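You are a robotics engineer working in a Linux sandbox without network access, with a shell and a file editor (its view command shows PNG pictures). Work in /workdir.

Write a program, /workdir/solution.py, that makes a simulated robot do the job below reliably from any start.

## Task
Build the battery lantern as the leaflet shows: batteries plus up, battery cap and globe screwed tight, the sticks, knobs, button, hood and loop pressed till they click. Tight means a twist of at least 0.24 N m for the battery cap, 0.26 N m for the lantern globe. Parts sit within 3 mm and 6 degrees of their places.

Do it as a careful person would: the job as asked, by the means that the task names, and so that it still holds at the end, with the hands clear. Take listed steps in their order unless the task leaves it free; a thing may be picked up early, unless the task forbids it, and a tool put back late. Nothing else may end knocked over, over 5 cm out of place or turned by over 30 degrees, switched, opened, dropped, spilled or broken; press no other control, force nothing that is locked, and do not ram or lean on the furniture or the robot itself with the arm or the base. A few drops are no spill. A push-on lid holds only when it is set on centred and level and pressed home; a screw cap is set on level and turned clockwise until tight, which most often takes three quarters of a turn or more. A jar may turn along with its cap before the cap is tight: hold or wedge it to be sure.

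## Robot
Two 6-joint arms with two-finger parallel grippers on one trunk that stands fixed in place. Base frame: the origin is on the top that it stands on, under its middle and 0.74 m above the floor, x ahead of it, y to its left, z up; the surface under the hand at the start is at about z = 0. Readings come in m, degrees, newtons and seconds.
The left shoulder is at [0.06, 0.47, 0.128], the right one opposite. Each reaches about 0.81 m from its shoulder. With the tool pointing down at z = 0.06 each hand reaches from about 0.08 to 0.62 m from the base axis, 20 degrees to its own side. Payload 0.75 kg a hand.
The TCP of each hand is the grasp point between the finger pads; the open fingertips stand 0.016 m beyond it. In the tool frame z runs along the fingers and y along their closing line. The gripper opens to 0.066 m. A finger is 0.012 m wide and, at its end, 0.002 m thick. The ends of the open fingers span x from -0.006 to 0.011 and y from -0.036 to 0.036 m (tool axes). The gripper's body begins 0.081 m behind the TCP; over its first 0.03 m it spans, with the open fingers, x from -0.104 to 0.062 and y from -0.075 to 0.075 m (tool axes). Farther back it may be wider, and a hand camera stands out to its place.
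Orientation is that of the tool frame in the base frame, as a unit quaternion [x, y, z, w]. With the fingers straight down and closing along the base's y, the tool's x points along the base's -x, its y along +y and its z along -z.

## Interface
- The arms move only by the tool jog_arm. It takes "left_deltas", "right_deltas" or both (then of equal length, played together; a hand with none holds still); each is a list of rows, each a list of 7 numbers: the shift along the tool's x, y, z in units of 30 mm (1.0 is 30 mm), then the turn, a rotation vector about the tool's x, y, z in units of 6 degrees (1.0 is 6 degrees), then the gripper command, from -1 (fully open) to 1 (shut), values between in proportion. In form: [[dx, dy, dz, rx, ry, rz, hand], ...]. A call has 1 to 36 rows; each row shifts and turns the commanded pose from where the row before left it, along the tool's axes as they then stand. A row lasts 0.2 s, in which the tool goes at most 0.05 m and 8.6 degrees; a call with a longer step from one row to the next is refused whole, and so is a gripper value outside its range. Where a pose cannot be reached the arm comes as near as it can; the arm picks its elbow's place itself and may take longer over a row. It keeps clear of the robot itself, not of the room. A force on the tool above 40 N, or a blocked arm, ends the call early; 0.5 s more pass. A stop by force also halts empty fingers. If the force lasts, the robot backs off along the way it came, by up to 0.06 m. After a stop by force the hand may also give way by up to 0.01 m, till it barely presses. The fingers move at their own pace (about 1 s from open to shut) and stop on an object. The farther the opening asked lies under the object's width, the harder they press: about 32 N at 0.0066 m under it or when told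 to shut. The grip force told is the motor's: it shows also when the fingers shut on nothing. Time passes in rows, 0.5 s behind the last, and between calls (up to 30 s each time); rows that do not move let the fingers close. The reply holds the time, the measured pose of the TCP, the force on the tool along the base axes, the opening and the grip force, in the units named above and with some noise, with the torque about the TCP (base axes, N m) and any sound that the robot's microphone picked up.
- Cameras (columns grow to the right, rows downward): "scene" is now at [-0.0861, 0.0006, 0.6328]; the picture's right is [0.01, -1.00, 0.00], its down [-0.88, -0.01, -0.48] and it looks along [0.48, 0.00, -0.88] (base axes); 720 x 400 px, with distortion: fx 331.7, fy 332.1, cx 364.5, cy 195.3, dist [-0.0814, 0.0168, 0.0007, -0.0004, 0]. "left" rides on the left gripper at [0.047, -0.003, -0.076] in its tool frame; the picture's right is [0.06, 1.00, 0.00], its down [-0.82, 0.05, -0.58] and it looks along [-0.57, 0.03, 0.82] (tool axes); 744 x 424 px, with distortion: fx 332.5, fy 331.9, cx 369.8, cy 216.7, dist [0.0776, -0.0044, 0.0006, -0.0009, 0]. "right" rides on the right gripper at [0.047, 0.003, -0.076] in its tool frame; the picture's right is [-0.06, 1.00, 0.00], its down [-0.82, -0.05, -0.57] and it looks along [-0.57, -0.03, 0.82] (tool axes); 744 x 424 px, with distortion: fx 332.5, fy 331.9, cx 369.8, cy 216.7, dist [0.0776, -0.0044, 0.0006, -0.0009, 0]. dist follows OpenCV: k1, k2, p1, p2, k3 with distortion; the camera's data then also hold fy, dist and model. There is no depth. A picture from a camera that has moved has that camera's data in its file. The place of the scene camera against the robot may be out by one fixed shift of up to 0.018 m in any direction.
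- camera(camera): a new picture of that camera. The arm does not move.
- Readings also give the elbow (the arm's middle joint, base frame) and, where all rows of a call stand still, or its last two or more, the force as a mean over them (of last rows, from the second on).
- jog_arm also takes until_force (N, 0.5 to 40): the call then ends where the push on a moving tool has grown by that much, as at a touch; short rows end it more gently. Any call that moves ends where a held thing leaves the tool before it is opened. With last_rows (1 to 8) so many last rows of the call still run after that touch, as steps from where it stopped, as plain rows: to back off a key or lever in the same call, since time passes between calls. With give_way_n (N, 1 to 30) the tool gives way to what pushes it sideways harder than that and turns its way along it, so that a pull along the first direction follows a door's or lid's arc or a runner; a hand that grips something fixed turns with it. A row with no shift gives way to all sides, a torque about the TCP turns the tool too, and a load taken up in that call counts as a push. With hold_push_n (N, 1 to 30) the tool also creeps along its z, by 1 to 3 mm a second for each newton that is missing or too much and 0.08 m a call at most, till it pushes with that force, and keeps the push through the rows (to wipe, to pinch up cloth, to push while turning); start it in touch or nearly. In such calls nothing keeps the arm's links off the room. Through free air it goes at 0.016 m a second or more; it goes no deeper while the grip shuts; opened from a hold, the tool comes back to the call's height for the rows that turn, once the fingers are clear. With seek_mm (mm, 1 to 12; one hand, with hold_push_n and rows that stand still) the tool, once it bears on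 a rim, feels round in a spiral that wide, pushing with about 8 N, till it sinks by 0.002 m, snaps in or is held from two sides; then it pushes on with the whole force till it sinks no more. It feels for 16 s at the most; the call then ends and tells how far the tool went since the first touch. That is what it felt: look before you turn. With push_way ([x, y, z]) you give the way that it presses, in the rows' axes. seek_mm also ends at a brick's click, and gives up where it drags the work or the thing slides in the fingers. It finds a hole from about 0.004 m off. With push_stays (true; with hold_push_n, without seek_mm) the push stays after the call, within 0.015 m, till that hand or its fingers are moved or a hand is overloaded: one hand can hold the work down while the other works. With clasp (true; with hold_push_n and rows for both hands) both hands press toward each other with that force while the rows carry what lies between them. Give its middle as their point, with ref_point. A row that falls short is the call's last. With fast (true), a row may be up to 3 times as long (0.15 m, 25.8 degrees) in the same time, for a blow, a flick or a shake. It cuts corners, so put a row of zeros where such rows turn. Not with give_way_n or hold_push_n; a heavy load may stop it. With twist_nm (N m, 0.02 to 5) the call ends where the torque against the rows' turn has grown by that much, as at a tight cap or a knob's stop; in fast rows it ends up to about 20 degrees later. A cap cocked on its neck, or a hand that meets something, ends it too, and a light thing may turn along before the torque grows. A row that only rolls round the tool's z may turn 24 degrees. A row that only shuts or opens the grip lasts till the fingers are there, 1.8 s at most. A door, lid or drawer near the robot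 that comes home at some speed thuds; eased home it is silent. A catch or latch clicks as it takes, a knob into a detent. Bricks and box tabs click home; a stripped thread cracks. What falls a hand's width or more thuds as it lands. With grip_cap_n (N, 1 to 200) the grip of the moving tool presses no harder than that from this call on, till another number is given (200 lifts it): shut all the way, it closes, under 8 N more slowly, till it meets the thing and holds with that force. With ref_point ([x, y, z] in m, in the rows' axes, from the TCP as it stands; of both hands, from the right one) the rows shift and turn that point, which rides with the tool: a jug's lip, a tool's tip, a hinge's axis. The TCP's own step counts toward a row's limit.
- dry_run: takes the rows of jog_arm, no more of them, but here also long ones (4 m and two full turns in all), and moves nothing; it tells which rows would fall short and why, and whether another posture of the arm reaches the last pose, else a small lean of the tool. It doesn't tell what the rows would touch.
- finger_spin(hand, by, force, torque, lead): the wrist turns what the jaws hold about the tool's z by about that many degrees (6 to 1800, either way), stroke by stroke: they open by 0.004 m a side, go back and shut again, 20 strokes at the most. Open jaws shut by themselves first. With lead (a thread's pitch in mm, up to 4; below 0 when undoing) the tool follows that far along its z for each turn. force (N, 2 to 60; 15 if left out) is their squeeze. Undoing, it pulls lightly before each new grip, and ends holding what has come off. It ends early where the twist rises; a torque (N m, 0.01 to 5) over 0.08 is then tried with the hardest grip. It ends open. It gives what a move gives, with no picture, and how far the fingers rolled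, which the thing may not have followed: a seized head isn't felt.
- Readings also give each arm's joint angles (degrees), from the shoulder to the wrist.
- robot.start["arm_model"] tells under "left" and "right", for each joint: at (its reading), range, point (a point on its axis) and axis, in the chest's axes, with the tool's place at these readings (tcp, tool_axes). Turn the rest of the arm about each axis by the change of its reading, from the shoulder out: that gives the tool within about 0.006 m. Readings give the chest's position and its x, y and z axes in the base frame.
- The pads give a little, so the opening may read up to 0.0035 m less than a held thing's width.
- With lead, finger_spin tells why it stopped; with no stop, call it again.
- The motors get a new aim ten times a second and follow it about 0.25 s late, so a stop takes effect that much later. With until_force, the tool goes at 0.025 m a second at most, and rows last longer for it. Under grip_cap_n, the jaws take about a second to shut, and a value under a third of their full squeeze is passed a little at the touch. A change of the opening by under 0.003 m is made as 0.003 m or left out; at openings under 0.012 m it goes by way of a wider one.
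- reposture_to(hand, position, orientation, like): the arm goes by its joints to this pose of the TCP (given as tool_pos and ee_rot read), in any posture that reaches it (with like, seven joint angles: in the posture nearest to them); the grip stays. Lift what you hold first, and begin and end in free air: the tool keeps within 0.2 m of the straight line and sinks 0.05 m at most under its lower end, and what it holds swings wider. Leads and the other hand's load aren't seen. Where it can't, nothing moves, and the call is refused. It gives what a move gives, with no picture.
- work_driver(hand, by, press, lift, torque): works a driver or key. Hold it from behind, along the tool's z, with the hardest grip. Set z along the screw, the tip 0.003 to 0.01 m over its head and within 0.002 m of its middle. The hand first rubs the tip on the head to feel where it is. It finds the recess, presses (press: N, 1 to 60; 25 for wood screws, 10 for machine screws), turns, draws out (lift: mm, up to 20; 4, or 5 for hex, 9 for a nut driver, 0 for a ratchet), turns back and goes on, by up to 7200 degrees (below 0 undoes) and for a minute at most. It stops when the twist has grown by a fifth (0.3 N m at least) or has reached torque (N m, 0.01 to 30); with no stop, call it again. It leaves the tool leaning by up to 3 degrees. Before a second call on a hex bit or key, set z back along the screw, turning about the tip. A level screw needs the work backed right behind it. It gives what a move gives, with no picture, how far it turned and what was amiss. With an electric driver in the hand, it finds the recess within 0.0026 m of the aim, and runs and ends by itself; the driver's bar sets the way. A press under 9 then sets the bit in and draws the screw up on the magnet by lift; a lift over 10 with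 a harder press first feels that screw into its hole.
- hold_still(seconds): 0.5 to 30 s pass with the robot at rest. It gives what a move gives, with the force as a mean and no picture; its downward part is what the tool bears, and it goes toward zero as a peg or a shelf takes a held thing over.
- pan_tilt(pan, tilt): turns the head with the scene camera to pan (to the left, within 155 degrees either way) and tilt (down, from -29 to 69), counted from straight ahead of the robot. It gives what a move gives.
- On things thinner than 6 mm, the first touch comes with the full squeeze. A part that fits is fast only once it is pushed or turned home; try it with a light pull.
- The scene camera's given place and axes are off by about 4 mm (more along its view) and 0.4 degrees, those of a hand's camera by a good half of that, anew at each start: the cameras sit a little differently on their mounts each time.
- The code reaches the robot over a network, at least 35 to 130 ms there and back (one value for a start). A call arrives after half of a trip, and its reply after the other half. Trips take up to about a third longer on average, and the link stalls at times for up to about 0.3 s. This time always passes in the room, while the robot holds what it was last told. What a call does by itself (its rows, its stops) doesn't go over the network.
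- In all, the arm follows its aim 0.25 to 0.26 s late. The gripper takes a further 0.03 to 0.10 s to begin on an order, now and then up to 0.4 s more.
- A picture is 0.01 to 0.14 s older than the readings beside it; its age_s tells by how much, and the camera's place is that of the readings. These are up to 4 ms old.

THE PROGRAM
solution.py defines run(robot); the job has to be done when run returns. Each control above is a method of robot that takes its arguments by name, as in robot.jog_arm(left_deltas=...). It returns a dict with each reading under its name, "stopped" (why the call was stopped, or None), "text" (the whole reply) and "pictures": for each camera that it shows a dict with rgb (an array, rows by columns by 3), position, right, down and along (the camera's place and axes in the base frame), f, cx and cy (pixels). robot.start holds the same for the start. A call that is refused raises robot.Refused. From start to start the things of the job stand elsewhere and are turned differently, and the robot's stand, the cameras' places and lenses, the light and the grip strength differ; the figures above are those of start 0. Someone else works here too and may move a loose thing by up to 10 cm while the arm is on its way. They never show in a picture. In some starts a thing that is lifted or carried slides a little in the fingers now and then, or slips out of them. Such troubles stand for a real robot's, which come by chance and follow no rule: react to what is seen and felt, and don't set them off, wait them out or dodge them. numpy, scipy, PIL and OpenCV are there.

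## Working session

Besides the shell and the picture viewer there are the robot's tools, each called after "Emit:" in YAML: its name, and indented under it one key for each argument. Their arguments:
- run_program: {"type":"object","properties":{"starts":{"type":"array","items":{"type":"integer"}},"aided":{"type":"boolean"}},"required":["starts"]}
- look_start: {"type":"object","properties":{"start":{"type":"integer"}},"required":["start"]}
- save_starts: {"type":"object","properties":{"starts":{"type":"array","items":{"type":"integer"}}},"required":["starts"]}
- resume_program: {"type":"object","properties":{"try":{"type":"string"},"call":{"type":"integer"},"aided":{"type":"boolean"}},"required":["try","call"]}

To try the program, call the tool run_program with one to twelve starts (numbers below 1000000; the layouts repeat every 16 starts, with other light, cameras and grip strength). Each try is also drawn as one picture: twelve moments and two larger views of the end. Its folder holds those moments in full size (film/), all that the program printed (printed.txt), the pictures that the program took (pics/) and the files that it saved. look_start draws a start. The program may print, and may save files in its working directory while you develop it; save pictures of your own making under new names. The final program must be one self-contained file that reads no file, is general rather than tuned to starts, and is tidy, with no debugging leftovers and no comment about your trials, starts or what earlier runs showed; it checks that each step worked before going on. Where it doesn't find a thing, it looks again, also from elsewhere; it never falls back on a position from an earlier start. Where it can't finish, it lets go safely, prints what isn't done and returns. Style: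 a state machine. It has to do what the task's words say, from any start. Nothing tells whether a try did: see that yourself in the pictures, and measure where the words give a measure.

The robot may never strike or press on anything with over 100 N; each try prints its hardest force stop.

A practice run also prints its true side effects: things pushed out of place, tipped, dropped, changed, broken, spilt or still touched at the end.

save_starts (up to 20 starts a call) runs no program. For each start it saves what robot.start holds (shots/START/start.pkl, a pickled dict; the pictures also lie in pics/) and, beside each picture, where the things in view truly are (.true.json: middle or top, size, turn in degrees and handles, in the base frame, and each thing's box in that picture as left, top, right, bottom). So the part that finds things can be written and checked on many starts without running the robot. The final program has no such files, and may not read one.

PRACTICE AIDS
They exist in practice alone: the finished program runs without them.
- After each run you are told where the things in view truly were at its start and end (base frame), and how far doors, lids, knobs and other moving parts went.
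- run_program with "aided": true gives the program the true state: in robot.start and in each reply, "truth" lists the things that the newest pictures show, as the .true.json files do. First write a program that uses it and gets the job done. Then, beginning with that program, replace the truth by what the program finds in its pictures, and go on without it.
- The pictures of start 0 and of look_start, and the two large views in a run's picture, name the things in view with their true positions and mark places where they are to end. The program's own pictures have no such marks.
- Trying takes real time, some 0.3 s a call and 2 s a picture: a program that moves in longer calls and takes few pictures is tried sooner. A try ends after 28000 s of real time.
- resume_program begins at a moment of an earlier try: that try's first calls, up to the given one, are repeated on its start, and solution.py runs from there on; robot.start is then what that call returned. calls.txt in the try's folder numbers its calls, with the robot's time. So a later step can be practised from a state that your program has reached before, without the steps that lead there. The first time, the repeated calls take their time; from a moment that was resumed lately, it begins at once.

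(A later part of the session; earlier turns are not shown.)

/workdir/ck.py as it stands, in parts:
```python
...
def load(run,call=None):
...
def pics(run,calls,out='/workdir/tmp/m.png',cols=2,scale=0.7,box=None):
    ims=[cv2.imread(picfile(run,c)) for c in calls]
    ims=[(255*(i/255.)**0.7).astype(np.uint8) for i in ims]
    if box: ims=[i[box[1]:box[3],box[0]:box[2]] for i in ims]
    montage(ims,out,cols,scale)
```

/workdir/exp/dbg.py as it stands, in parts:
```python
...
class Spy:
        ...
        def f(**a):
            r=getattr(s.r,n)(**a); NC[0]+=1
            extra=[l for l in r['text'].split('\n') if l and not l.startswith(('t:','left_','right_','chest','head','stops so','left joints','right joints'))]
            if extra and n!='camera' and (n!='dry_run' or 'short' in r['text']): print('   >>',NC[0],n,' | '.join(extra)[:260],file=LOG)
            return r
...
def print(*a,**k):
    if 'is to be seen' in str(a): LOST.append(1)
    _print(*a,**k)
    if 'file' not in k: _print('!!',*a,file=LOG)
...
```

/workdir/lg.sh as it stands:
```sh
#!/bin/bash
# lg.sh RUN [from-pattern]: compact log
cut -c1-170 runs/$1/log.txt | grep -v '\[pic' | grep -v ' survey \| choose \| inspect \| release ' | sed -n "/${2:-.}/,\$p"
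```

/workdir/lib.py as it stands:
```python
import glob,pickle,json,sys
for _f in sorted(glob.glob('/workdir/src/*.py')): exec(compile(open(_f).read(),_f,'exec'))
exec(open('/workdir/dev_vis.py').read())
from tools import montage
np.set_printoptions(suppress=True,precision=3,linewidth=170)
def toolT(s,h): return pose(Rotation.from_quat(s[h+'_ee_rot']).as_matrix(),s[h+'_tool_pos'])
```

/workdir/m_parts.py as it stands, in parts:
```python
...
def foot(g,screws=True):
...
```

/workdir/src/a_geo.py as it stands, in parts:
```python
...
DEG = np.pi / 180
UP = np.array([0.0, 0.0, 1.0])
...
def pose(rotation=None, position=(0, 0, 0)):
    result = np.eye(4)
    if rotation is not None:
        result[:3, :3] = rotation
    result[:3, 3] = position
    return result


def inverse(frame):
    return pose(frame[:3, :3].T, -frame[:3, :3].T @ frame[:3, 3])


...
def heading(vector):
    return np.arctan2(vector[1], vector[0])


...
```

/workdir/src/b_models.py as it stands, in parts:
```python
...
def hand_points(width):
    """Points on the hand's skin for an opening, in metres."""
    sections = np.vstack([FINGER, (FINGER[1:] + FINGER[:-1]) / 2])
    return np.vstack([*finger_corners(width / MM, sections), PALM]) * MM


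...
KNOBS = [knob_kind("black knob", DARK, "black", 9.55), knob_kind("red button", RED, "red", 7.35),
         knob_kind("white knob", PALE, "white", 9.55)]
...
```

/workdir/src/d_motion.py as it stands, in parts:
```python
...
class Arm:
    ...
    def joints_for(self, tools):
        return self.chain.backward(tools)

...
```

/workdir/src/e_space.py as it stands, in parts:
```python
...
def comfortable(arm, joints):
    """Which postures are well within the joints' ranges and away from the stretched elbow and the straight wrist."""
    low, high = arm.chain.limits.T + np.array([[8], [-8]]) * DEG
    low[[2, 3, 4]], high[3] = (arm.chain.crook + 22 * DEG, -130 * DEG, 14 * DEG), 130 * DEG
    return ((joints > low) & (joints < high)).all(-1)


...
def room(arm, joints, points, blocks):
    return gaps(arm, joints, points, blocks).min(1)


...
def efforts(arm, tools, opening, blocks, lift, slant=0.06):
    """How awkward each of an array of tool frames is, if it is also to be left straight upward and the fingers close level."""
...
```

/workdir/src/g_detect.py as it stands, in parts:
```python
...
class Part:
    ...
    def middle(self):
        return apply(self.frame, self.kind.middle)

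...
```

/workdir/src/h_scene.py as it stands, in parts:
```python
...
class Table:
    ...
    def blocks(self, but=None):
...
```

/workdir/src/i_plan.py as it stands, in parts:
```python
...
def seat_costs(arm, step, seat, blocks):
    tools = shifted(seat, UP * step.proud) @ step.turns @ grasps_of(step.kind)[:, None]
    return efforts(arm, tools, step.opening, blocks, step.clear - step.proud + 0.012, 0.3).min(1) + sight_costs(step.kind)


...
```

View /workdir/tmp/m.png

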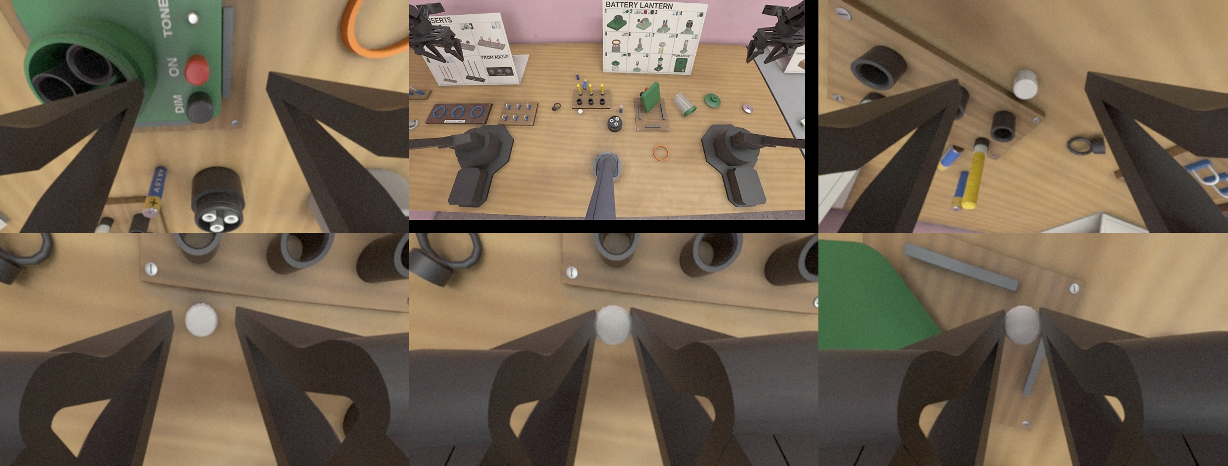

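```bash
cd /workdir; ./lg.sh 031_start58 | grep -v "      v \|over seat\|  push\|eased\|at grasp\|width\| review \| record \| insert \| take " | cut -c1-125 | sed -n '1,150p' | grep -n "seat\|!!\|plan\|short\|rebased" | sed -n '1,75p' | cut -d: -f2-
```

```text
   route short 0.0053
71 t=137 cpu=31 plan black knob
   plan left pitch -10.0 cost 3.44 at [0.45 0.19 0.01] False None
   seat 0.66 66 [-0.2 -0.9 -0.  -0.1  0.2  0.1] [0.18 0.29 0.23]
   seat 0.77 224 [-0.5 -1.1 -0.2 -0.1 -0.   0. ] [0.1  0.14 0.14]
105 t=184 cpu=34 plan red button
   plan left pitch -0.0 cost 0.99 at [0.23 0.13 0.01] False None
   seat 0.83 187 [-0.5 -1.  -0.2 -0.3  0.2  0. ] [0.06 0.06 0.1 ]
   seat 0.76 209 [ 0.5 -1.8  0.  -0.3  0.2  0.7] [0.05 0.05 0.09]
144 t=239 cpu=38 plan white knob
   plan left pitch -0.0 cost 2.01 at [0.46 0.07 0.01] False None
   seat 0.75 207 [ 0.3 -1.4 -0.3 -0.2  0.5  0.2] [0.04 0.07 0.11]
   seat 0.74 219 [-0.2 -1.3 -0.1 -0.2  0.4  0.2] [0.04 0.06 0.11]
181 t=292 cpu=44 plan battery
   plan left pitch -10.0 cost 0.4 at [0.32 0.1  0.02] False None
   seat 0.82 259 [ 1.  -0.2 -0.4  0.   0.2  0.1] [0.06 0.13 0.19]
   seat 0.87 309 [ 1.  -0.2 -0.4 -0.1  0.2 -0.1] [0.04 0.1  0.13]
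218 t=341 cpu=50 plan battery
   plan left pitch -0.0 cost 0.26 at [0.45 0.32 0.02] False None
!! Setback in aim: stopped in row 12 (left hand): the held thing left the tool; the commanded pose is now the measured one
237 t=368 cpu=56 plan battery
   plan left pitch -0.0 cost 0.23 at [0.3  0.27 0.02] False None
   seat 0.79 358 [ 1.  -0.2 -0.4  0.1  0.4 -0.1] [0.05 0.06 0.14]
   seat 0.76 481 [ 1.  -0.  -0.6 -0.1  0.4 -0.2] [0.04 0.05 0.11]
   seat 0.74 501 [ 1.3 -0.3 -0.3  0.   0.4 -0.3] [0.06 0.09 0.14]
286 t=436 cpu=64 plan battery
294 t=455 cpu=71 plan battery
   plan left pitch 65.0 cost 13.89 at [0.29 0.3  0.01] True None
   seat 0.8 167 [-0.   0.3  0.   0.1 -0.  -0.2] [0.07 0.12 0.24]
   seat 0.8 614 [ 0.2  0.8 -0.3 -0.1  0.3 -0.1] [0.05 0.04 0.13]
341 t=532 cpu=79 plan battery cap
   plan right pitch 0.0 cost 0.0028 at [0.11 0.03 0.02] False None
   seat 0.69 213 [ 1.   0.4 -0.6 -0.1  0.  -0.1] [0.13 0.15 0.17]
   seat 0.77 212 [-0.  -0.4 -0.5 -0.1 -0.1  0.1] [0.14 0.14 0.18]
   seat 0.7 532 [ 0.3 -0.2 -0.5 -0.1 -0.2  0. ] [0.04 0.05 0.13]
   seat 0.6 210 [-0.2 -0.8 -0.5  0.1 -0.1  0.5] [0.14 0.15 0.18]
423 t=715 cpu=87 plan seal ring
   plan right pitch 0.0 cost 5.44 at [ 0.34 -0.28  0.  ] False None
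   seat 0.62 385 [-0.3  0.3 -0.5 -0.5  0.   0.5] [0.06 0.05 0.16]
   seat 0.67 521 [-0.2  0.3 -0.4 -0.4  0.   0.5] [0.06 0.05 0.15]
457 t=760 cpu=93 plan led stick
   plan left pitch -10.0 cost 0.98 at [0.41 0.18 0.04] False None
!! Setback in aim: the led stick cannot be set on in this grip
```

```bash
cd /workdir; ./lg.sh 031_start58 "plan led stick" | grep -v "      v \|over seat\|at grasp\|width\| record \| insert \| take " | cut -c1-110 | sed -n '1,140p' | grep -v "  push \|hover" | head -100
```

```text
457 t=760 cpu=93 plan led stick
   plan left pitch -10.0 cost 0.98 at [0.41 0.18 0.04] False None
465 t=771 cpu=94 review led stick
   held 0.74 69 [-1.1 -0.1  0.8 -0.5 -1.6 -2.6] 0.0104
466 t=771 cpu=94 aim led stick
!! Setback in aim: the led stick cannot be set on in this grip
466 t=771 cpu=94 recover led stick
467 t=773 cpu=94 put_down led stick
   laying 45 10 5.01
   rebased [ 0.26 -0.01  0.02 -1.67  0.7   2.77]
   put down [ 0.1  1.6 -1.6 -0.2  0.2  0.1] [0.47 0.06 0.03]
481 t=798 cpu=99 plan led stick
   plan left pitch -10.0 cost 0.98 at [0.41 0.22 0.04] False None
492 t=812 cpu=100 review led stick
   held 0.73 66 [-0.4  0.6  0.2 -0.5  0.3  0.7] 0.0104
493 t=812 cpu=100 aim led stick
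   held 0.77 68 [-0.1 -0.   0.1 -0.2 -0.8 -0.8] 0.0104
   seat 0.7 279 [ 1.3  0.5  0.2 -0.4 -0.   0.4] [0.06 0.11 0.23]
   set on False [ 1.1 -0.2  7.7 -0.  -0.2 -0.1] [ 2.4 -2.   4.3]
500 t=822 cpu=101 push led stick
   >> 503 jog_arm heard: snap
   eased 1.53 -0.14 [-0.5  0.6  5.3]
506 t=831 cpu=102 examine led stick
   seat 0.69 262 [ 1.3  0.8  0.2 -0.3  0.1  0.3] [0.06 0.11 0.24]
   measured 0.94 89 [-0.3  0.4  0.9 -0.2 -0.1  0. ]
513 t=843 cpu=105 plan led stick
   plan left pitch -10.0 cost 0.42 at [0.41 0.27 0.04] False None
523 t=855 cpu=106 review led stick
   held 0.84 68 [-0.5 -0.7  0.9  0.  -0.6 -2.4] 0.0104
524 t=855 cpu=106 aim led stick
   held 0.67 71 [ 0.   0.1 -0.2 -0.6 -0.6 -2. ] 0.0104
   seat 0.61 536 [ 0.9  0.7  0.1 -0.3  0.   0.3] [0.07 0.08 0.18]
   set on False [ 0.  -0.8  6.5 -0.1  0.1  0.2] [ 1.  -1.3  3.7]
535 t=869 cpu=107 push led stick
   >> 537 jog_arm heard: snap
   eased 1.9 -0.21 [0.1 0.2 8.3]
540 t=877 cpu=107 examine led stick
   seat 0.63 566 [ 0.9  0.7  0.1 -0.3 -0.1  0.3] [0.06 0.08 0.18]
   measured 0.92 89 [-0.3  0.4  2.1 -0.4 -0.2  0. ]
547 t=891 cpu=111 plan led stick
   plan left pitch 70.0 cost 14.49 at [0.45 0.08 0.  ] True None
558 t=905 cpu=113 review led stick
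   held 0.8 64 [-0.1  0.7  0.9 -1.9  0.5 -0. ] 0.0104
559 t=905 cpu=113 aim led stick
   held 0.89 64 [ 1.  -0.1  2.4 -1.   2.4  0.4] 0.0104
   seat 0.7 253 [ 0.   0.4 -0.  -0.3  0.1  0.2] [0.12 0.09 0.27]
   set on False [ 0.3 -0.5  9.1 -0.1 -0.1 -0. ] [-0.1 -1.5  1.2]
   set on False [ 0.7 -0.4  8.1  0.  -0.3 -0.1] [0.7 1.3 2.6]
577 t=936 cpu=117 push led stick
   >> 579 jog_arm heard: snap
   eased 0.49 1.55 [-0.2  1.3  9.7]
582 t=944 cpu=117 examine led stick
   seat 0.76 819 [-0.3  1.   0.2 -0.1  0.2 -0.1] [0.08 0.04 0.19]
   measured 0.98 89 [-0.8  0.2  2.  -0.   0.8 -0. ]
589 t=957 cpu=120 plan reflector cap
   plan right pitch 0.0 cost 3.3 at [ 0.42 -0.17  0.01] False None
601 t=972 cpu=121 review reflector cap
   held 0.79 90 [-0.2 -0.   0.2  0.2  0.3 -0.2] 0.0427
602 t=972 cpu=122 aim reflector cap
   held 0.87 90 [-0.  -0.   0.2  0.2 -0.1  0. ] 0.0427
   seat 0.59 443 [-0.5  0.8 -0.3 -0.3 -0.2  0.1] [0.11 0.13 0.21]
   set on False [ 0.1 -0.6 -0.3 -0.  -0.   0. ] [-0.6 -2.2 -1.6]
617 t=993 cpu=122 examine reflector cap
   seat 0.6 396 [-0.7  0.8 -0.2 -0.4 -0.3  0.1] [0.14 0.14 0.22]
   measured 0.92 99 [ 0.4 -0.8 -0.1 -0.1  0.2 -0.1]
624 t=1007 cpu=127 plan globe
   plan right pitch -100.0 cost 12.43 at [ 0.3  -0.16  0.03] True [ 0.14 -0.1   0.03]
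636 t=1023 cpu=130 review globe
   held 0.6 91 [ 0.6  0.4  1.  -0.8 -0.2  0.5] 0.0545
637 t=1023 cpu=130 put_down globe
   laying 0 0 0.15
   put down [ 1.2  1.1  0.4  0.3  0.1 -0.2] [ 0.14 -0.06  0.03]
651 t=1047 cpu=132 plan globe
   plan left pitch 55.0 cost 7.08 at [ 0.14 -0.06  0.03] True None
664 t=1063 cpu=133 review globe
   held 0.32 268 [-0.7 -0.9 -0.7  0.5 -0.2  0.3] 0.0549
665 t=1063 cpu=135 aim globe
   held 0.32 268 [ 0.1  0.4 -0.2  0.9  0.3 -0.8] 0.0549
   seat 0.69 693 [0.1 1.  0.2 0.1 0.4 0.1] [0.06 0.07 0.25]
   set on False [ 0.1 -0.2  7.2 -0.1 -0.1 -0.1] [ 0.4 -0.4  4.1]
691 t=1102 cpu=136 examine globe
   seat 0.71 733 [ 0.1  0.6  0.1 -0.   0.4  0. ] [0.05 0.05 0.19]
   measured 0.42 216 [ 0.1  0.4  7.6 -0.  -0.5  0. ]
693 t=1103 cpu=137 screw globe
   seat 0.53 780 [-0.1  0.  -0.5 -0.  -0.   0.1] [0.05 0.05 0.14]
   >> 705 finger_spin fingers rolled: 200.0 | strokes: 3
   spin 200.0 3 [  3.    0.1  -8.1  -0.4   0.2 -68.9] 0.066
   >> 711 finger_spin fingers rolled: 200.0 | strokes: 3
   spin 200.0 3 [ -1.1  -0.5  -6.2  -0.2   0.2 -19.3] 0.0655
   >> 718 finger_spin fingers rolled: 200.0 | strokes: 3
   spin 200.0 3 [ -2.9  -2.4  -8.3  -0.7   0.4 -19.5] 0.066
   >> 725 finger_spin fingers rolled: 200.0 | strokes: 3
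   spin 200.0 3 [ -1.9  -1.3  -3.6  -0.    0.3 -19.3] 0.0659
   >> 732 finger_spin fingers rolled: 79.0 | strokes: 3 | stopped: the twist at the wrist rose to the torque a
   spin 79.0 3 [ -4.1   2.1  -2.7  -1.    0.2 -82.3] 0.0655
   >> 739 finger_spin fingers rolled: 5.0 | strokes: 2 | stopped: the twist at the wrist rose to the torque as
   spin 5.0 2 [  0.    0.   -2.6   0.1  -0.3 -16.5] 0.066
742 t=1290 cpu=138 examine globe
   seat 0.6 474 [-0.8 -0.3 -0.4 -0.4 -0.6  0.3] [0.06 0.06 0.19]
   measured 0.42 216 [ 0.5 -0.3  1.6  0.2  0.3 -0. ]
```

```bash
cd /workdir; ./lg.sh 031_start58 "742 t=1290" | grep -v "      v \|over seat\|at grasp\|width\| record \| insert \| take " | cut -c1-110 | tail -62; cat > t43.py <<'EOF'
from ck import *
run=sys.argv[1]; a,b=int(sys.argv[2]),int(sys.argv[3])
L=[l.split() for l in open(f'runs/{run}/calls.txt')]
cs=[int(l[0]) for l in L if l[-1]=='camera' and a<=int(l[0])<=b]; print(cs)
pics(run,cs,cols=int(sys.argv[4]) if len(sys.argv)>4 else 3,scale=float(sys.argv[5]) if len(sys.argv)>5 else 0.55)
EOF
```

```text
742 t=1290 cpu=138 examine globe
   seat 0.6 474 [-0.8 -0.3 -0.4 -0.4 -0.6  0.3] [0.06 0.06 0.19]
   measured 0.42 216 [ 0.5 -0.3  1.6  0.2  0.3 -0. ]
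749 t=1300 cpu=140 plan hood
   plan right pitch -10.0 cost 0.33 at [ 0.15 -0.23  0.02] False None
   hover 0.68 167 [-0.3  0.1  0.3  0.  -0.1  0.6] [ 145.52 -228.02   -0.31]
761 t=1314 cpu=141 review hood
   held 0.58 160 [ 0.1 -0.   0.8  0.2 -0.1  0.1] 0.0283
762 t=1314 cpu=141 aim hood
   held 0.56 160 [ 0.  -0.1 -0.   0.1 -0.1 -0. ] 0.0283
   seat 0.45 545 [-1.6  0.8 -0.4 -0.4 -0.7 -0. ] [0.16 0.06 0.2 ]
   set on False [ 1.1  0.4  0.5  0.2 -0.2 -0. ] [0.7 1.7 3. ]
777 t=1334 cpu=142 push hood
   push 7 [ 0.9 -0.2 -0.1  0.  -0.1 -0. ] [2.  2.9 9.9]
   push 12 [ 0.8 -0.3 -0.1  0.  -0.1 -0. ] [ 2.2  1.9 13.8]
   push 18 [ 0.8 -0.5 -0.2  0.  -0.1 -0. ] [ 2.1  1.  17.5]
   >> 781 jog_arm heard: snap
   push 24 [ 1.4 -0.8 -1.1  0.1 -0.1 -0.1] [ 2.2  2.5 22.4]
   eased 1.58 -1.05 [2.  3.5 9.9]
784 t=1344 cpu=142 examine hood
   seat 0.75 30 [-0.3 -0.7  0.  -0.  -0.   0.1] [0.52 0.67 0.3 ]
   measured 0.63 181 [-0.2  1.2 -1.2  0.1 -0.2  0. ]
791 t=1360 cpu=147 plan carry loop
   plan left pitch 115.0 cost 22.86 at [0.34 0.05 0.01] True [ 0.19 -0.02  0.01]
   hover 0.89 134 [-0.4 -0.  -0.1 -1.5 -0.8  0.1] [322.53  58.31   9.05]
801 t=1374 cpu=149 review carry loop
   held 0.91 112 [ 0.5 -0.   0.5 -1.3  1.  -0.8] 0.0167
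802 t=1374 cpu=149 put_down carry loop
   laying 0 0 0.45
   route short 0.0167
   >> 804 jog_arm stopped in row 29 (left hand): the held thing left the tool; the commanded pose is now the m
!! Setback in put_down: stopped in row 29 (left hand): the held thing left the tool; the commanded pose is now
804 t=1385 cpu=153 recover carry loop
812 t=1401 cpu=158 plan carry loop
   plan left pitch 70.0 cost 11.33 at [0.17 0.02 0.01] True None
   rebased [-0.22  0.62  1.01  2.54  0.07 -2.16]
   hover 0.87 101 [-0.5  1.1  1.  -0.7  0.5 -0.2] [180.18  -0.87  13.16]
823 t=1415 cpu=160 review carry loop
   held 0.93 109 [-0.4  0.   0.5 -0.4  0.3  0.1] 0.0167
824 t=1415 cpu=160 aim carry loop
   held 0.96 108 [-0.  -0.   0.1 -0.   0.   0. ] 0.0167
   seat 0.16 439 [ 1.9  1.   0.1 -0.4  0.4  0. ] [0.12 0.16 0.28]
   set on False [ 1.5  1.   4.1 -0.3 -0.1  0.3] [ 3.2 -1.6  5.1]
840 t=1442 cpu=161 examine carry loop
   seat 0.3 596 [ 1.5  1.2  0.  -0.2  0.3 -0. ] [0.14 0.13 0.25]
   measured 0.82 132 [ 1.1  0.   2.5  0.4  4.3 -0.1]
842 t=1444 cpu=163 poke carry loop
   seat 0.44 223 [-0.8  1.6  0.1  0.1  0.2 -0. ] [0.06 0.17 0.24]
   push 7 [ 1.8 -0.4  6.2  0.  -0.2 -0.3] [0.7 1.6 8.4]
   push 12 [ 1.9 -0.1  6.   0.  -0.2 -0.3] [ 2.3  2.  12.8]
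   >> 863 jog_arm heard: snap
   push 18 [ 2.1 -0.1  5.2 -0.1 -0.3 -0.3] [ 2.3  2.1 17.6]
   poked [ 2.2  0.2  5.2  0.  -0.4 -0.5]
866 t=1482 cpu=163 examine carry loop
   seat 0.13 103 [-1.6  1.6  0.   0.   0.   0. ] [0.16 0.24 0.3 ]
   measured 0.28 117 [ 1.1 -0.4 -0.1  0.1  1.5 29.4]
868 t=1484 cpu=166 finish 
!! The lantern is built.
```

```bash
cd /workdir; for r in runs/031_*; do awk -v R=${r: -2} '/^[0-9]+ t=/{s=$1" "$4" "$5" "$6} /route short|^!! Setback|rebased|leant|not felt|not there/{print R, s, "|", substr($0,1,95)}' $r/log.txt; done | cut -c1-140
```

```text
48 204 aim battery  | !! Setback in aim: stopped in row 7 (left hand): the held thing left the tool; the commanded po
48 208 examine battery  | !! Setback in examine: the battery is not in its seat
48 448 aim seal ring | !! Setback in aim: the seal ring cannot be set on in this grip
48 542 aim led stick |    route short 0.0049
48 654 aim globe  | !! Setback in aim: stopped in row 20 (right hand): the held thing left the tool; the commanded 
48 659 search globe  | !! Setback in search: no globe is to be seen
49 667 take carry loop |    route short 0.005
49 677 aim carry loop |    route short 0.0134
51 417 aim led stick | !! Setback in aim: the led stick cannot be set on in this grip
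51 444 aim led stick | !! Setback in aim: the led stick cannot be set on in this grip
51 469 aim led stick | !! Setback in aim: the led stick cannot be set on in this grip
51 637 plan led stick | !! Setback in plan: no way to take the led stick
51 736 aim globe  | !! Setback in aim: stopped in row 8 (left hand): the held thing left the tool; the commanded po
51 921 poke carry loop |    rebased [ 0.25 -0.93  3.02  0.52 -1.79 -0.11]
52 408 aim led stick | !! Setback in aim: stopped in row 8 (left hand): the held thing left the tool; the commanded po
52 412 examine led stick | !! Setback in examine: the led stick is not in its seat
52 722 aim carry loop |    route short 0.0051
54 53 aim black knob | !! Setback in aim: the black knob cannot be set on in this grip
54 387 aim seal ring | !! Setback in aim: the seal ring cannot be set on in this grip
54 684 take hood  | !! Setback in take: the hood is no longer there
56 110 take white knob | !! Setback in take: something is in the fingers' way
56 126 take white knob | !! Setback in take: something is in the fingers' way
56 142 take white knob | !! Setback in take: something is in the fingers' way
56 608 insert globe  |    rebased [ 0.35  0.49  0.48 -2.66 -0.52  1.67]
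56 711 inspect carry loop |    not there carry loop [-0.09 -0.04  0.01] 0.43
56 753 poke carry loop | !! Setback in poke: the way leads out of reach
57 135 examine white knob | !! Setback in examine: the white knob is not in its seat
57 144 search white knob |    route short 0.0067
57 144 search white knob | !! Setback in search: stopped in row 36 (left hand): the force on the tool passed its limit at 
57 248 inspect white knob | !! Setback in inspect: stopped in row 22 (left hand): the force on the tool passed its limit at
57 255 inspect white knob | !! Setback in inspect: stopped in row 22 (left hand): the force on the tool passed its limit at
57 257 recover white knob |    >> 259 reposture_to the left upper arm leant on something, up to 19 N
57 257 recover white knob |    >> 260 jog_arm the left upper arm leant on something, up to 19 N
57 260 survey white knob |    >> 261 jog_arm the left upper arm leant on something, up to 22 N
57 262 inspect white knob |    >> 264 jog_arm the left upper arm leant on something, up to 20 N | stopped in row 23 (left h
57 262 inspect white knob | !! Setback in inspect: stopped in row 23 (left hand): the force on the tool passed its limit at
58 36 inspect black knob |    not there black knob [0.16 0.43 0.01] 0.5
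58 48 inspect black knob |    route short 0.0053
58 48 inspect black knob |    not there black knob [-0.03  0.07  0.01] 0.6
58 228 aim battery  | !! Setback in aim: stopped in row 12 (left hand): the held thing left the tool; the commanded p
58 286 plan battery  | !! Setback in plan: no way to take the battery
58 466 aim led stick | !! Setback in aim: the led stick cannot be set on in this grip
58 467 put_down led stick |    rebased [ 0.26 -0.01  0.02 -1.67  0.7   2.77]
58 802 put_down carry loop |    route short 0.0167
58 802 put_down carry loop | !! Setback in put_down: stopped in row 29 (left hand): the held thing left the tool; the comman
58 813 take carry loop |    rebased [-0.22  0.62  1.01  2.54  0.07 -2.16]
59 140 take white knob |    rebased [ 0.36  0.15  0.69 -2.5  -0.73  2.  ]
59 151 aim white knob | !! Setback in aim: the white knob cannot be set on in this grip
59 182 insert white knob |    rebased [ 0.05  2.17 -3.14  0.74  2.1   0.16]
59 447 aim seal ring | !! Setback in aim: stopped in row 6 (right hand): the held thing left the tool; the commanded p
59 456 take seal ring | !! Setback in take: stopped in row 6 (right hand): the held thing left the tool; the commanded 
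59 473 take seal ring | !! Setback in take: the seal ring is no longer there
59 623 review led stick | !! Setback in review: stopped in row 20 (left hand): the held thing left the tool; the commande
59 734 aim led stick |    route short 0.0125
60 82 take red button |    route short 0.0189
60 82 take red button | !! Setback in take: no clear way
60 87 inspect red button |    route short 0.0126
60 104 aim red button |    route short 0.022
60 104 aim red button | !! Setback in aim: no clear way
60 451 aim led stick | !! Setback in aim: the led stick cannot be set on in this grip
60 510 aim led stick | !! Setback in aim: the led stick cannot be set on in this grip
60 670 take globe  | !! Setback in take: the globe is no longer there
60 686 take globe  |    route short 0.0072
63 249 review battery  | !! Setback in review: stopped in row 14 (left hand): the held thing left the tool; the commande
```

```bash
cd /workdir; cat > t44.py <<'EOF'
from ck import *
for run,c in [('031_start58',466),('031_start51',417),('031_start51',444),('031_start48',448),('031_start54',53),('031_start54',387),('031_start59',151),('031_start60',451)]:
    CK,V=pickle.load(open(f'/workdir/runs/{run}/ck.pkl','rb'))
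    job,V=load(run,c); arm,step,blocks=job.arm,job.step,job.table.blocks()
    tools = pose(None, UP * step.proud) @job.seat @ step.turns @ inverse(job.held)
    costs = efforts(arm, tools, step.opening, blocks, step.clear - step.proud + 0.012, 0.3)
    J=arm.joints_for(tools); ok=comfortable(arm,J)
    print(run,c,job.state,step.kind.name,costs.min(),ok.sum(),'held',job.held[:3,3]*1e3,job.held[:3,2], 'plan',seat_costs(arm,step,job.seat,blocks).min())
    if ok.any(): print('   room',room(arm,J[ok],hand_points(step.opening),blocks).max(), [ (p.kind.name,p.middle.round(3)) for p in job.table.loose if np.linalg.norm(p.middle-job.seat[:3,3])<0.1],job.table.clutter)
EOF
python t44.py
```

```text
031_start58 466 recover led stick inf 3 held [11.976 -0.078 69.381] [-0.148 -0.001 -0.989] plan 0.8301960052353365
   room 0.04 [] [(array([0.346, 0.576, 0.   ]), 0.021360281854867935), (array([0.345, 0.529, 0.   ]), 0.01930938847362995), (array([0.341, 0.484, 0.   ]), 0.015798358246684074), (array([0.292, 0.575, 0.   ]), 0.01994944177567959), (array([0.292, 0.53 , 0.   ]), 0.01994944177567959), (array([0.291, 0.485, 0.   ]), 0.018127750605344772), (array([0.27 , 0.471, 0.   ]), 0.03320587798953056)]
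031_start51 417 recover led stick inf 0 held [12.384  0.484 71.014] [-0.142 -0.009 -0.99 ] plan 0.805993550447887
031_start51 444 recover led stick inf 0 held [12.046  0.001 69.954] [-0.135 -0.003 -0.991] plan 0.805993550447887
031_start48 448 recover seal ring inf 33 held [  3.027 -26.586  19.24 ] [ 0.008  0.005 -1.   ] plan 3.798166652220799
   room 0.0005663112264338022 [] [(array([0.613, 0.551, 0.   ]), 0.02817133441567421), (array([0.534, 0.551, 0.   ]), 0.014242134988307953), (array([0.346, 0.579, 0.   ]), 0.02071552537381649), (array([0.343, 0.527, 0.   ]), 0.014486411586403847), (array([0.343, 0.482, 0.   ]), 0.014864819124341011), (array([0.332, 0.255, 0.   ]), 0.023186801001429558), (array([0.291, 0.571, 0.   ]), 0.014864832162857056), (array([0.293, 0.533, 0.   ]), 0.01932220347225666), (array([0.291, 0.486, 0.   ]), 0.01712939888238907)]
031_start54 53 recover black knob inf 6 held [ 4.886  0.019 20.899] [-0.153 -0.001 -0.988] plan 1.01732482772542
   room 0.006373926086928144 [] [(array([0.336, 0.428, 0.   ]), 0.017304643988609314), (array([0.336, 0.385, 0.   ]), 0.017904488369822502), (array([0.336, 0.477, 0.   ]), 0.020100006833672523), (array([0.307, 0.345, 0.   ]), 0.030166594311594963), (array([0.285, 0.429, 0.   ]), 0.01870107091963291), (array([0.284, 0.383, 0.   ]), 0.016743317246437073), (array([0.281, 0.47 , 0.   ]), 0.014864826574921608)]
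031_start54 387 recover seal ring inf 33 held [  2.844 -26.565  19.342] [ 0.001  0.001 -1.   ] plan 3.7979288845961494
   room 0.0006381183133150198 [] [(array([0.336, 0.428, 0.   ]), 0.017304643988609314), (array([0.336, 0.385, 0.   ]), 0.017904488369822502), (array([0.336, 0.477, 0.   ]), 0.020100006833672523), (array([0.307, 0.345, 0.   ]), 0.030166594311594963), (array([0.285, 0.429, 0.   ]), 0.01870107091963291), (array([0.284, 0.383, 0.   ]), 0.016743317246437073), (array([0.281, 0.47 , 0.   ]), 0.014864826574921608)]
031_start59 151 recover white knob inf 2 held [ 4.987  0.008 20.146] [-0.33   0.001 -0.944] plan 3.610774732227167
   room 0.0049765759945082436 [] [(array([0.297, 0.477, 0.   ]), 0.02071552723646164), (array([0.295, 0.429, 0.   ]), 0.016743317246437073), (array([0.296, 0.384, 0.   ]), 0.01759284920990467), (array([0.245, 0.429, 0.   ]), 0.01790449395775795), (array([0.244, 0.382, 0.   ]), 0.015911392867565155), (array([0.243, 0.475, 0.   ]), 0.01790449395775795)]
031_start60 451 recover led stick inf 7 held [12.648 -0.362 69.201] [-0.143  0.003 -0.99 ] plan 0.5894218052517339
   room 0.04 [] [(array([0.248, 0.528, 0.   ]), 0.01994943618774414), (array([0.247, 0.48 , 0.   ]), 0.01790449395775795), (array([0.245, 0.437, 0.   ]), 0.017904503270983696), (array([0.195, 0.527, 0.   ]), 0.01853911206126213), (array([0.194, 0.482, 0.   ]), 0.01780605874955654), (array([0.194, 0.434, 0.   ]), 0.016501225531101227)]
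```

```bash
cd /workdir; ./lg.sh 031_start56 "plan white knob" | head -56 | cut -c1-110; ./lg.sh 031_start56 "aim carry loop" | grep -v "      v " | cut -c1-110
```

```text
109 t=173 cpu=28 plan white knob
   plan left pitch 10.0 cost 1.87 at [0.17 0.38 0.01] False None
110 t=173 cpu=28 take white knob
   hover 0.86 72 [-0.4  0.  -0.5 -0.  -0.1 -0. ] [167.58 382.94  -0.59]
   >> 114 jog_arm left hand out of reach, approached as far as the arm can: row 1 (row 1: the arm would meet t
      v [ 0.  -0.5 12.8] [ 1.1 -0.8  0.9]
   >> 115 jog_arm left hand out of reach, approached as far as the arm can: row 1 (row 1: the arm would meet t
      v [-0.2 -0.4 12.6] [-0.1 -0.4  0.2]
   >> 116 jog_arm left hand out of reach, approached as far as the arm can: row 1 (row 1: the arm would meet t
      v [-0.2 -0.3 12.5] [ 0.1 -0.2  0.5]
   >> 117 jog_arm left hand out of reach, approached as far as the arm can: row 1 (row 1: the arm would meet t
      v [-0.3 -0.1 12.5] [0.  0.6 0.6]
!! Setback in take: something is in the fingers' way
117 t=180 cpu=28 recover white knob
125 t=190 cpu=30 plan white knob
   plan left pitch 10.0 cost 1.86 at [0.17 0.38 0.01] False None
126 t=190 cpu=30 take white knob
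   hover 0.98 71 [-0.2 -0.4  0.5 -0.  -0.1  0. ] [167.93 383.3    0.24]
   >> 130 jog_arm left hand out of reach, approached as far as the arm can: row 1 (row 1: the arm would meet t
      v [ 1.3  0.9 18. ] [ 0.1 -0.5  1.1]
   >> 131 jog_arm left hand out of reach, approached as far as the arm can: row 1 (row 1: the arm would meet t
      v [ 1.2  0.7 17.9] [0.4 0.3 0.3]
   >> 132 jog_arm left hand out of reach, approached as far as the arm can: row 1 (row 1: the arm would meet t
      v [ 1.1  0.8 17.9] [-0.9  0.2 -0.3]
   >> 133 jog_arm left hand out of reach, approached as far as the arm can: row 1 (row 1: the arm would meet t
      v [ 1.   0.8 17.8] [0.4 0.3 0.7]
!! Setback in take: something is in the fingers' way
133 t=197 cpu=31 recover white knob
141 t=207 cpu=32 plan white knob
   plan left pitch 10.0 cost 1.85 at [0.17 0.38 0.01] False None
142 t=207 cpu=33 take white knob
   >> 144 jog_arm left hand out of reach, approached as far as the arm can: row 1 (row 1: the arm would meet t
   >> 145 jog_arm left hand out of reach, approached as far as the arm can: row 1 (row 1: the arm would meet t
   hover 0.98 72 [-0.2 -0.5 -0.1 -0.  -0.  -0.2] [167.9 383.3  -0.2]
   >> 147 jog_arm left hand out of reach, approached as far as the arm can: row 1 (row 1: the arm would meet t
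   >> 148 jog_arm left hand out of reach, approached as far as the arm can: row 1 (row 1: the arm would meet t
   >> 149 jog_arm left hand out of reach, approached as far as the arm can: row 1 (row 1: the arm would meet t
      v [ 0.   3.4 19.8] [ 1.3 -0.1  0.2]
   >> 150 jog_arm left hand out of reach, approached as far as the arm can: row 1 (row 1: the arm would meet t
      v [-0.2  3.5 19.5] [0.9 0.3 0.3]
   >> 151 jog_arm left hand out of reach, approached as far as the arm can: row 1 (row 1: the arm would meet t
      v [-0.3  3.6 19.4] [ 1.6 -0.4 -0.1]
!! Setback in take: something is in the fingers' way
151 t=215 cpu=33 recover white knob
159 t=224 cpu=34 plan white knob
   >> 160 dry_run left hand would fall short: row 2 (row 2: the arm would meet the robot's body; short by 0.01
   plan left pitch 10.0 cost 1.85 at [0.17 0.38 0.01] False None
161 t=224 cpu=35 take white knob
   hover 0.97 72 [ 0.  -0.3  0.1 -0.1 -0.  -0.5] [167.99 383.2    0.04]
      v [-0.1  0.3  8.7] [0.1 0.1 0.3]
      v [-0.3  0.6  0.7] [ 0.8 -1.1 -0.2]
      v [ 0.9  0.5 -0.8] [0.3 0.2 0.5]
   at grasp [ 0.1  0.9 -0.5 -0.   0.1  0.1] [ 1.41 -0.21 -0.07  1.39  0.47  0.35]
   width 0.0177
171 t=238 cpu=35 review white knob
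   held 0.61 45 [-0.2  0.   0.6  0.  -3.4 -0.7] 0.0177
736 t=1182 cpu=118 aim carry loop
   held 0.95 108 [-0.1 -0.   0.1  0.1  0.1  0.1] 0.0166
   seat 0.4 443 [ 0.2  1.8 -0.   0.1  0.2 -0. ] [0.09 0.17 0.24]
739 t=1191 cpu=118 insert carry loop
   over seat [ 2.1  0.3 13.3 -0.2 -0.1  0.4] [-0.2  -0.1   0.34 -1.18 -0.06  0.97]
   set on False [ 0.1 -0.8  4.6 -0.5  0.1 -0. ] [ 1.1 -0.5  0.6]
751 t=1209 cpu=118 examine carry loop
   seat 0.76 231 [ 0.8  2.6 -0.3 -0.  -0.  -0. ] [0.1  0.14 0.27]
   measured 0.97 136 [  0.2  -1.1   0.1   0.6  -0.1 110.4]
753 t=1210 cpu=120 poke carry loop
   seat 0.64 230 [ 1.3  1.1 -0.  -0.5  0.  -0.1] [0.18 0.09 0.25]
!! Setback in poke: the way leads out of reach
769 t=1235 cpu=122 recover carry loop
772 t=1241 cpu=122 examine carry loop
   seat 0.0 0 [0. 0. 0. 0. 0. 0.] [1.8 1.8 0.3]
   measured 0.0 0 [0. 0. 0. 0. 0. 0.]
   seat 0.59 476 [ 1.6  0.7 -0.3 -0.4 -0.1  0.1] [0.1  0.18 0.23]
   measured 0.88 133 [ -0.   -1.2   1.3   0.4   0.3 168.9]
777 t=1247 cpu=125 poke carry loop
   seat 0.76 284 [ 0.8  0.6  0.  -0.4 -0.1 -0. ] [0.05 0.11 0.22]
   push 7 [ 0.   1.3  2.  -0.1 -0.1  0.2] [-0.1 -0.3 10.3]
   push 12 [-0.2  1.5  1.9  0.1 -0.   0.1] [ 0.2 -0.9 14.5]
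   >> 791 jog_arm heard: snap
   push 18 [ 0.1  1.4  1.1  0.2 -0.1  0.1] [ 1.2 -0.8 17.3]
   poked [ 0.2  1.2  1.2  0.2 -0.1  0.1]
794 t=1271 cpu=125 examine carry loop
   seat 0.77 182 [ 1.1  0.2 -0.1 -0.3 -0.1  0.1] [0.07 0.11 0.2 ]
   measured 0.82 141 [-0.  -0.2  0.8  0.1  0.2  0.5]
796 t=1272 cpu=127 record carry loop
796 t=1272 cpu=127 finish 
!! The lantern is built.
```

```bash
cd /workdir; ./lg.sh 031_start59 "plan seal ring" | grep -v "      v " | head -48 | cut -c1-110; ./lg.sh 031_start54 "plan hood" | head -9 | cut -c1-110;  ./lg.sh 031_start60 "plan globe" | grep -v "      v " | head -22 | cut -c1-110
```

```text
436 t=714 cpu=70 plan seal ring
   plan right pitch 0.0 cost 4.75 at [ 0.15 -0.3   0.  ] False None
437 t=714 cpu=70 take seal ring
   hover 0.94 128 [-0.2  0.3 -0.5  0.1 -0.1 -0. ] [ 149.47 -299.74    0.49]
   at grasp [-0.3  0.3  0.6  0.2 -0.2 -0.2] [-0.52 -0.21  0.39 -0.4  -0.75 -0.67]
   width 0.0032
446 t=726 cpu=70 review seal ring
   held 0.9 88 [-0.2  0.4  0.1  0.4 -0.6  1.8] 0.0032
447 t=726 cpu=70 aim seal ring
   >> 448 jog_arm heard: thud | stopped in row 6 (right hand): the held thing left the tool; the commanded pos
!! Setback in aim: stopped in row 6 (right hand): the held thing left the tool; the commanded pose is now the 
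448 t=728 cpu=71 recover seal ring
455 t=739 cpu=72 plan seal ring
   plan right pitch 0.0 cost 4.8 at [ 0.13 -0.21  0.  ] False None
456 t=739 cpu=73 take seal ring
   hover 0.94 126 [-0.1  0.4 -0.1  0.2 -0.1 -1.1] [ 134.57 -213.09    0.75]
   at grasp [-0.1  0.7  0.6  0.2 -0.1  0.1] [ 0.01 -0.   -0.01 -0.6   0.07  0.53]
   width 0.003
   >> 465 jog_arm stopped in row 6 (right hand): the held thing left the tool; the commanded pose is now the m
!! Setback in take: stopped in row 6 (right hand): the held thing left the tool; the commanded pose is now the
465 t=751 cpu=73 recover seal ring
472 t=762 cpu=75 plan seal ring
   plan right pitch 0.0 cost 4.83 at [ 0.13 -0.21  0.  ] False None
473 t=762 cpu=75 take seal ring
   hover 0.0046 123 [ 0.2 -0.6  0.   0.   0.  -0. ] [ 134.66 -213.98    0.86]
!! Setback in take: the seal ring is no longer there
477 t=767 cpu=75 recover seal ring
484 t=779 cpu=77 plan seal ring
   plan right pitch -0.0 cost 4.53 at [ 0.1  -0.14  0.01] False None
485 t=779 cpu=77 take seal ring
   hover 0.92 129 [ 0.6  0.6  0.1  0.2 -0.  -1.2] [ 105.42 -139.67    1.39]
   at grasp [-0.4  0.2  0.5 -0.2  0.2 -0.1] [-0.04  0.38 -0.04 -0.04  0.3  -0.11]
   width 0.0027
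492 t=788 cpu=78 review seal ring
   held 0.92 89 [ 0.1  0.4  0.1  0.5 -0.4  1.1] 0.0027
493 t=788 cpu=78 aim seal ring
   held 0.82 90 [ 0.1  0.2  0.6 -0.6  1.3  1.9] 0.0024
   seat 0.7 386 [ 0.3 -0.  -0.1 -0.2  0.2  0.4] [0.06 0.04 0.15]
496 t=793 cpu=78 hook seal ring
   hooked [-0.3  0.3 13.   0.1  0.3  0.1] [1.5 0.9 2.2]
   hooked [-0.1  0.3 12.3  0.1  0.3  0.1] [-0.1 -0.3  1.7]
   hooked [-0.5  0.3 11.2  0.3  0.3 -0. ] [ 1.5 -2.1  2.2]
   levelled [ 0.5 -1.6 13.1 -2.4 -2.6  0.1] [-0.4  0.1 -1. ]
507 t=808 cpu=78 examine seal ring
   seat 0.66 477 [ 0.4 -0.8  0.1  0.   0.1  0.4] [0.06 0.05 0.14]
   measured 0.76 134 [-0.6 -0.1  8.   2.  10.5 -0. ]
   seat 0.74 546 [ 0.7 -0.3  0.1 -0.1  0.   0.3] [0.06 0.09 0.15]
   measured 0.78 151 [-0.5 -0.3  8.   2.2 10.4 -0.1]
683 t=1120 cpu=112 plan hood
   plan right pitch 0.0 cost 0.0005 at [ 0.26 -0.48  0.02] False None
684 t=1120 cpu=112 take hood
   hover 0.0625 185 [ 4.5  6.9  0.7 -0.1  0.1 -1.1] [ 263.74 -474.38    0.81]
!! Setback in take: the hood is no longer there
688 t=1124 cpu=113 recover hood
695 t=1133 cpu=114 plan hood
   plan right pitch 0.0 cost 0.0006 at [ 0.31 -0.44  0.02] False None
696 t=1133 cpu=115 take hood
669 t=1087 cpu=116 plan globe
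   plan left pitch 38.0 cost 9.66 at [ 0.32 -0.11  0.03] True None
670 t=1087 cpu=120 take globe
   hover 0.23 230 [ 0.3 -0.5 -0.2  0.4 -0.   0.4] [ 319.69 -159.07   26.83]
!! Setback in take: the globe is no longer there
674 t=1095 cpu=120 recover globe
685 t=1116 cpu=126 plan globe
   plan left pitch 30.0 cost 9.8 at [ 0.32 -0.11  0.03] True None
686 t=1116 cpu=129 take globe
   route short 0.0072
   hover 0.3 222 [-0.9 -0.2  0.3 -0.3  0.  -0.5] [ 319.46 -158.48   27.46]
   at grasp [-0.6  0.6  0.8  0.2 -0.2 -0.2] [ 0.39  1.17 -0.08  1.68 -0.58 -1.12]
   width 0.0548
696 t=1137 cpu=132 review globe
   held 0.24 180 [-0.6 -0.1 -0.8 -1.6 -1.1  3.1] 0.0548
697 t=1137 cpu=133 aim globe
   held 0.42 180 [ 0.9  0.3 -2.1 -0.1  0.2 -0.4] 0.0548
   seat 0.66 501 [-0.6 -0.2 -0.3  0.1 -0.2  0.1] [0.07 0.07 0.24]
701 t=1151 cpu=137 insert globe
   over seat [ 0.   0.8 85.1  0.  -0.   0. ] [ 0.25  2.07 -1.08  0.68  1.08  0.1 ]
   set on False [ 1.   0.2  7.  -0.1 -0.  -0. ] [-0.1  0.5 -0.6]
723 t=1180 cpu=137 examine globe
```

```bash
cd /workdir; cat > t45.py <<'EOF'
from ck import *
import glob
for run in sorted(glob.glob('runs/031_*')):
    run=run[5:]; job,V=load(run,60)
    print(run[-2:],'foot',job.table.foot[:2,3].round(3),[(f[:2,3].round(3).tolist(),round(heading(f[:3,0])/DEG),round(h,3)) for f,h in job.table.leaflets])
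job,V=load('031_start57',250)
for v in V:
    if 225<v['call']<260: print(v['call'],v['side'],v['tool'][:3,3])
print([(p.kind.name,p.middle.round(2),round(p.score,2)) for p in job.table.loose if p.kind in KNOBS])
EOF
python t45.py; grep -n "search globe" -A3 runs/031_start48/log.txt | head; python t43.py 031_start48 653 672 3 0.6
```

```text
48 foot [ 0.318 -0.028] [([0.485, 0.037], 0, np.float64(0.209)), ([0.478, 0.656], 0, np.float64(0.08))]
49 foot [ 0.219 -0.031] [([0.414, -0.067], 3, np.float64(0.211)), ([0.381, 0.67], 0, np.float64(0.092))]
51 foot [ 0.311 -0.031] [([0.527, -0.026], 1, np.float64(0.209)), ([0.472, 0.641], 1, np.float64(0.074))]
52 foot [0.316 0.071] [([0.515, 0.023], 4, np.float64(0.209))]
54 foot [ 0.315 -0.128] [([0.524, -0.074], 3, np.float64(0.208)), ([0.468, 0.561], 1, np.float64(0.091))]
56 foot [0.263 0.021] [([0.471, 0.031], 0, np.float64(0.21)), ([0.415, 0.714], 0, np.float64(0.091))]
57 foot [ 0.211 -0.183] [([0.43, -0.19], -2, np.float64(0.209)), ([0.368, 0.627], 0, np.float64(0.214))]
58 foot [ 0.317 -0.027] [([0.601, 0.723], 0, np.float64(0.068)), ([0.524, 0.058], 6, np.float64(0.212)), ([0.477, 0.65], 0, np.float64(0.083))]
59 foot [ 0.273 -0.13 ] [([0.49, -0.087], -3, np.float64(0.211)), ([0.43, 0.563], 0, np.float64(0.091))]
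60 foot [ 0.218 -0.079] [([0.418, -0.094], 7, np.float64(0.211)), ([0.381, 0.689], 0, np.float64(0.167))]
61 foot [0.326 0.067] [([0.507, -0.01], 2, np.float64(0.21))]
63 foot [ 0.315 -0.029] [([0.475, 0.643], 2, np.float64(0.073)), ([0.472, -0.011], 3, np.float64(0.191))]
228 left [0.311 0.401 0.192]
231 left [0.439 0.348 0.16 ]
234 left [0.246 0.598 0.19 ]
237 left [0.063 0.605 0.191]
240 left [0.312 0.599 0.191]
[('white knob', array([0.34, 0.44, 0.01]), 0.44)]
666:659 t=1079 cpu=120 search globe
667-   [pic 666 ]
668-   [pic 669 ]
669-   [pic 672 ]
[654, 659, 661, 663, 666, 669, 672]
```

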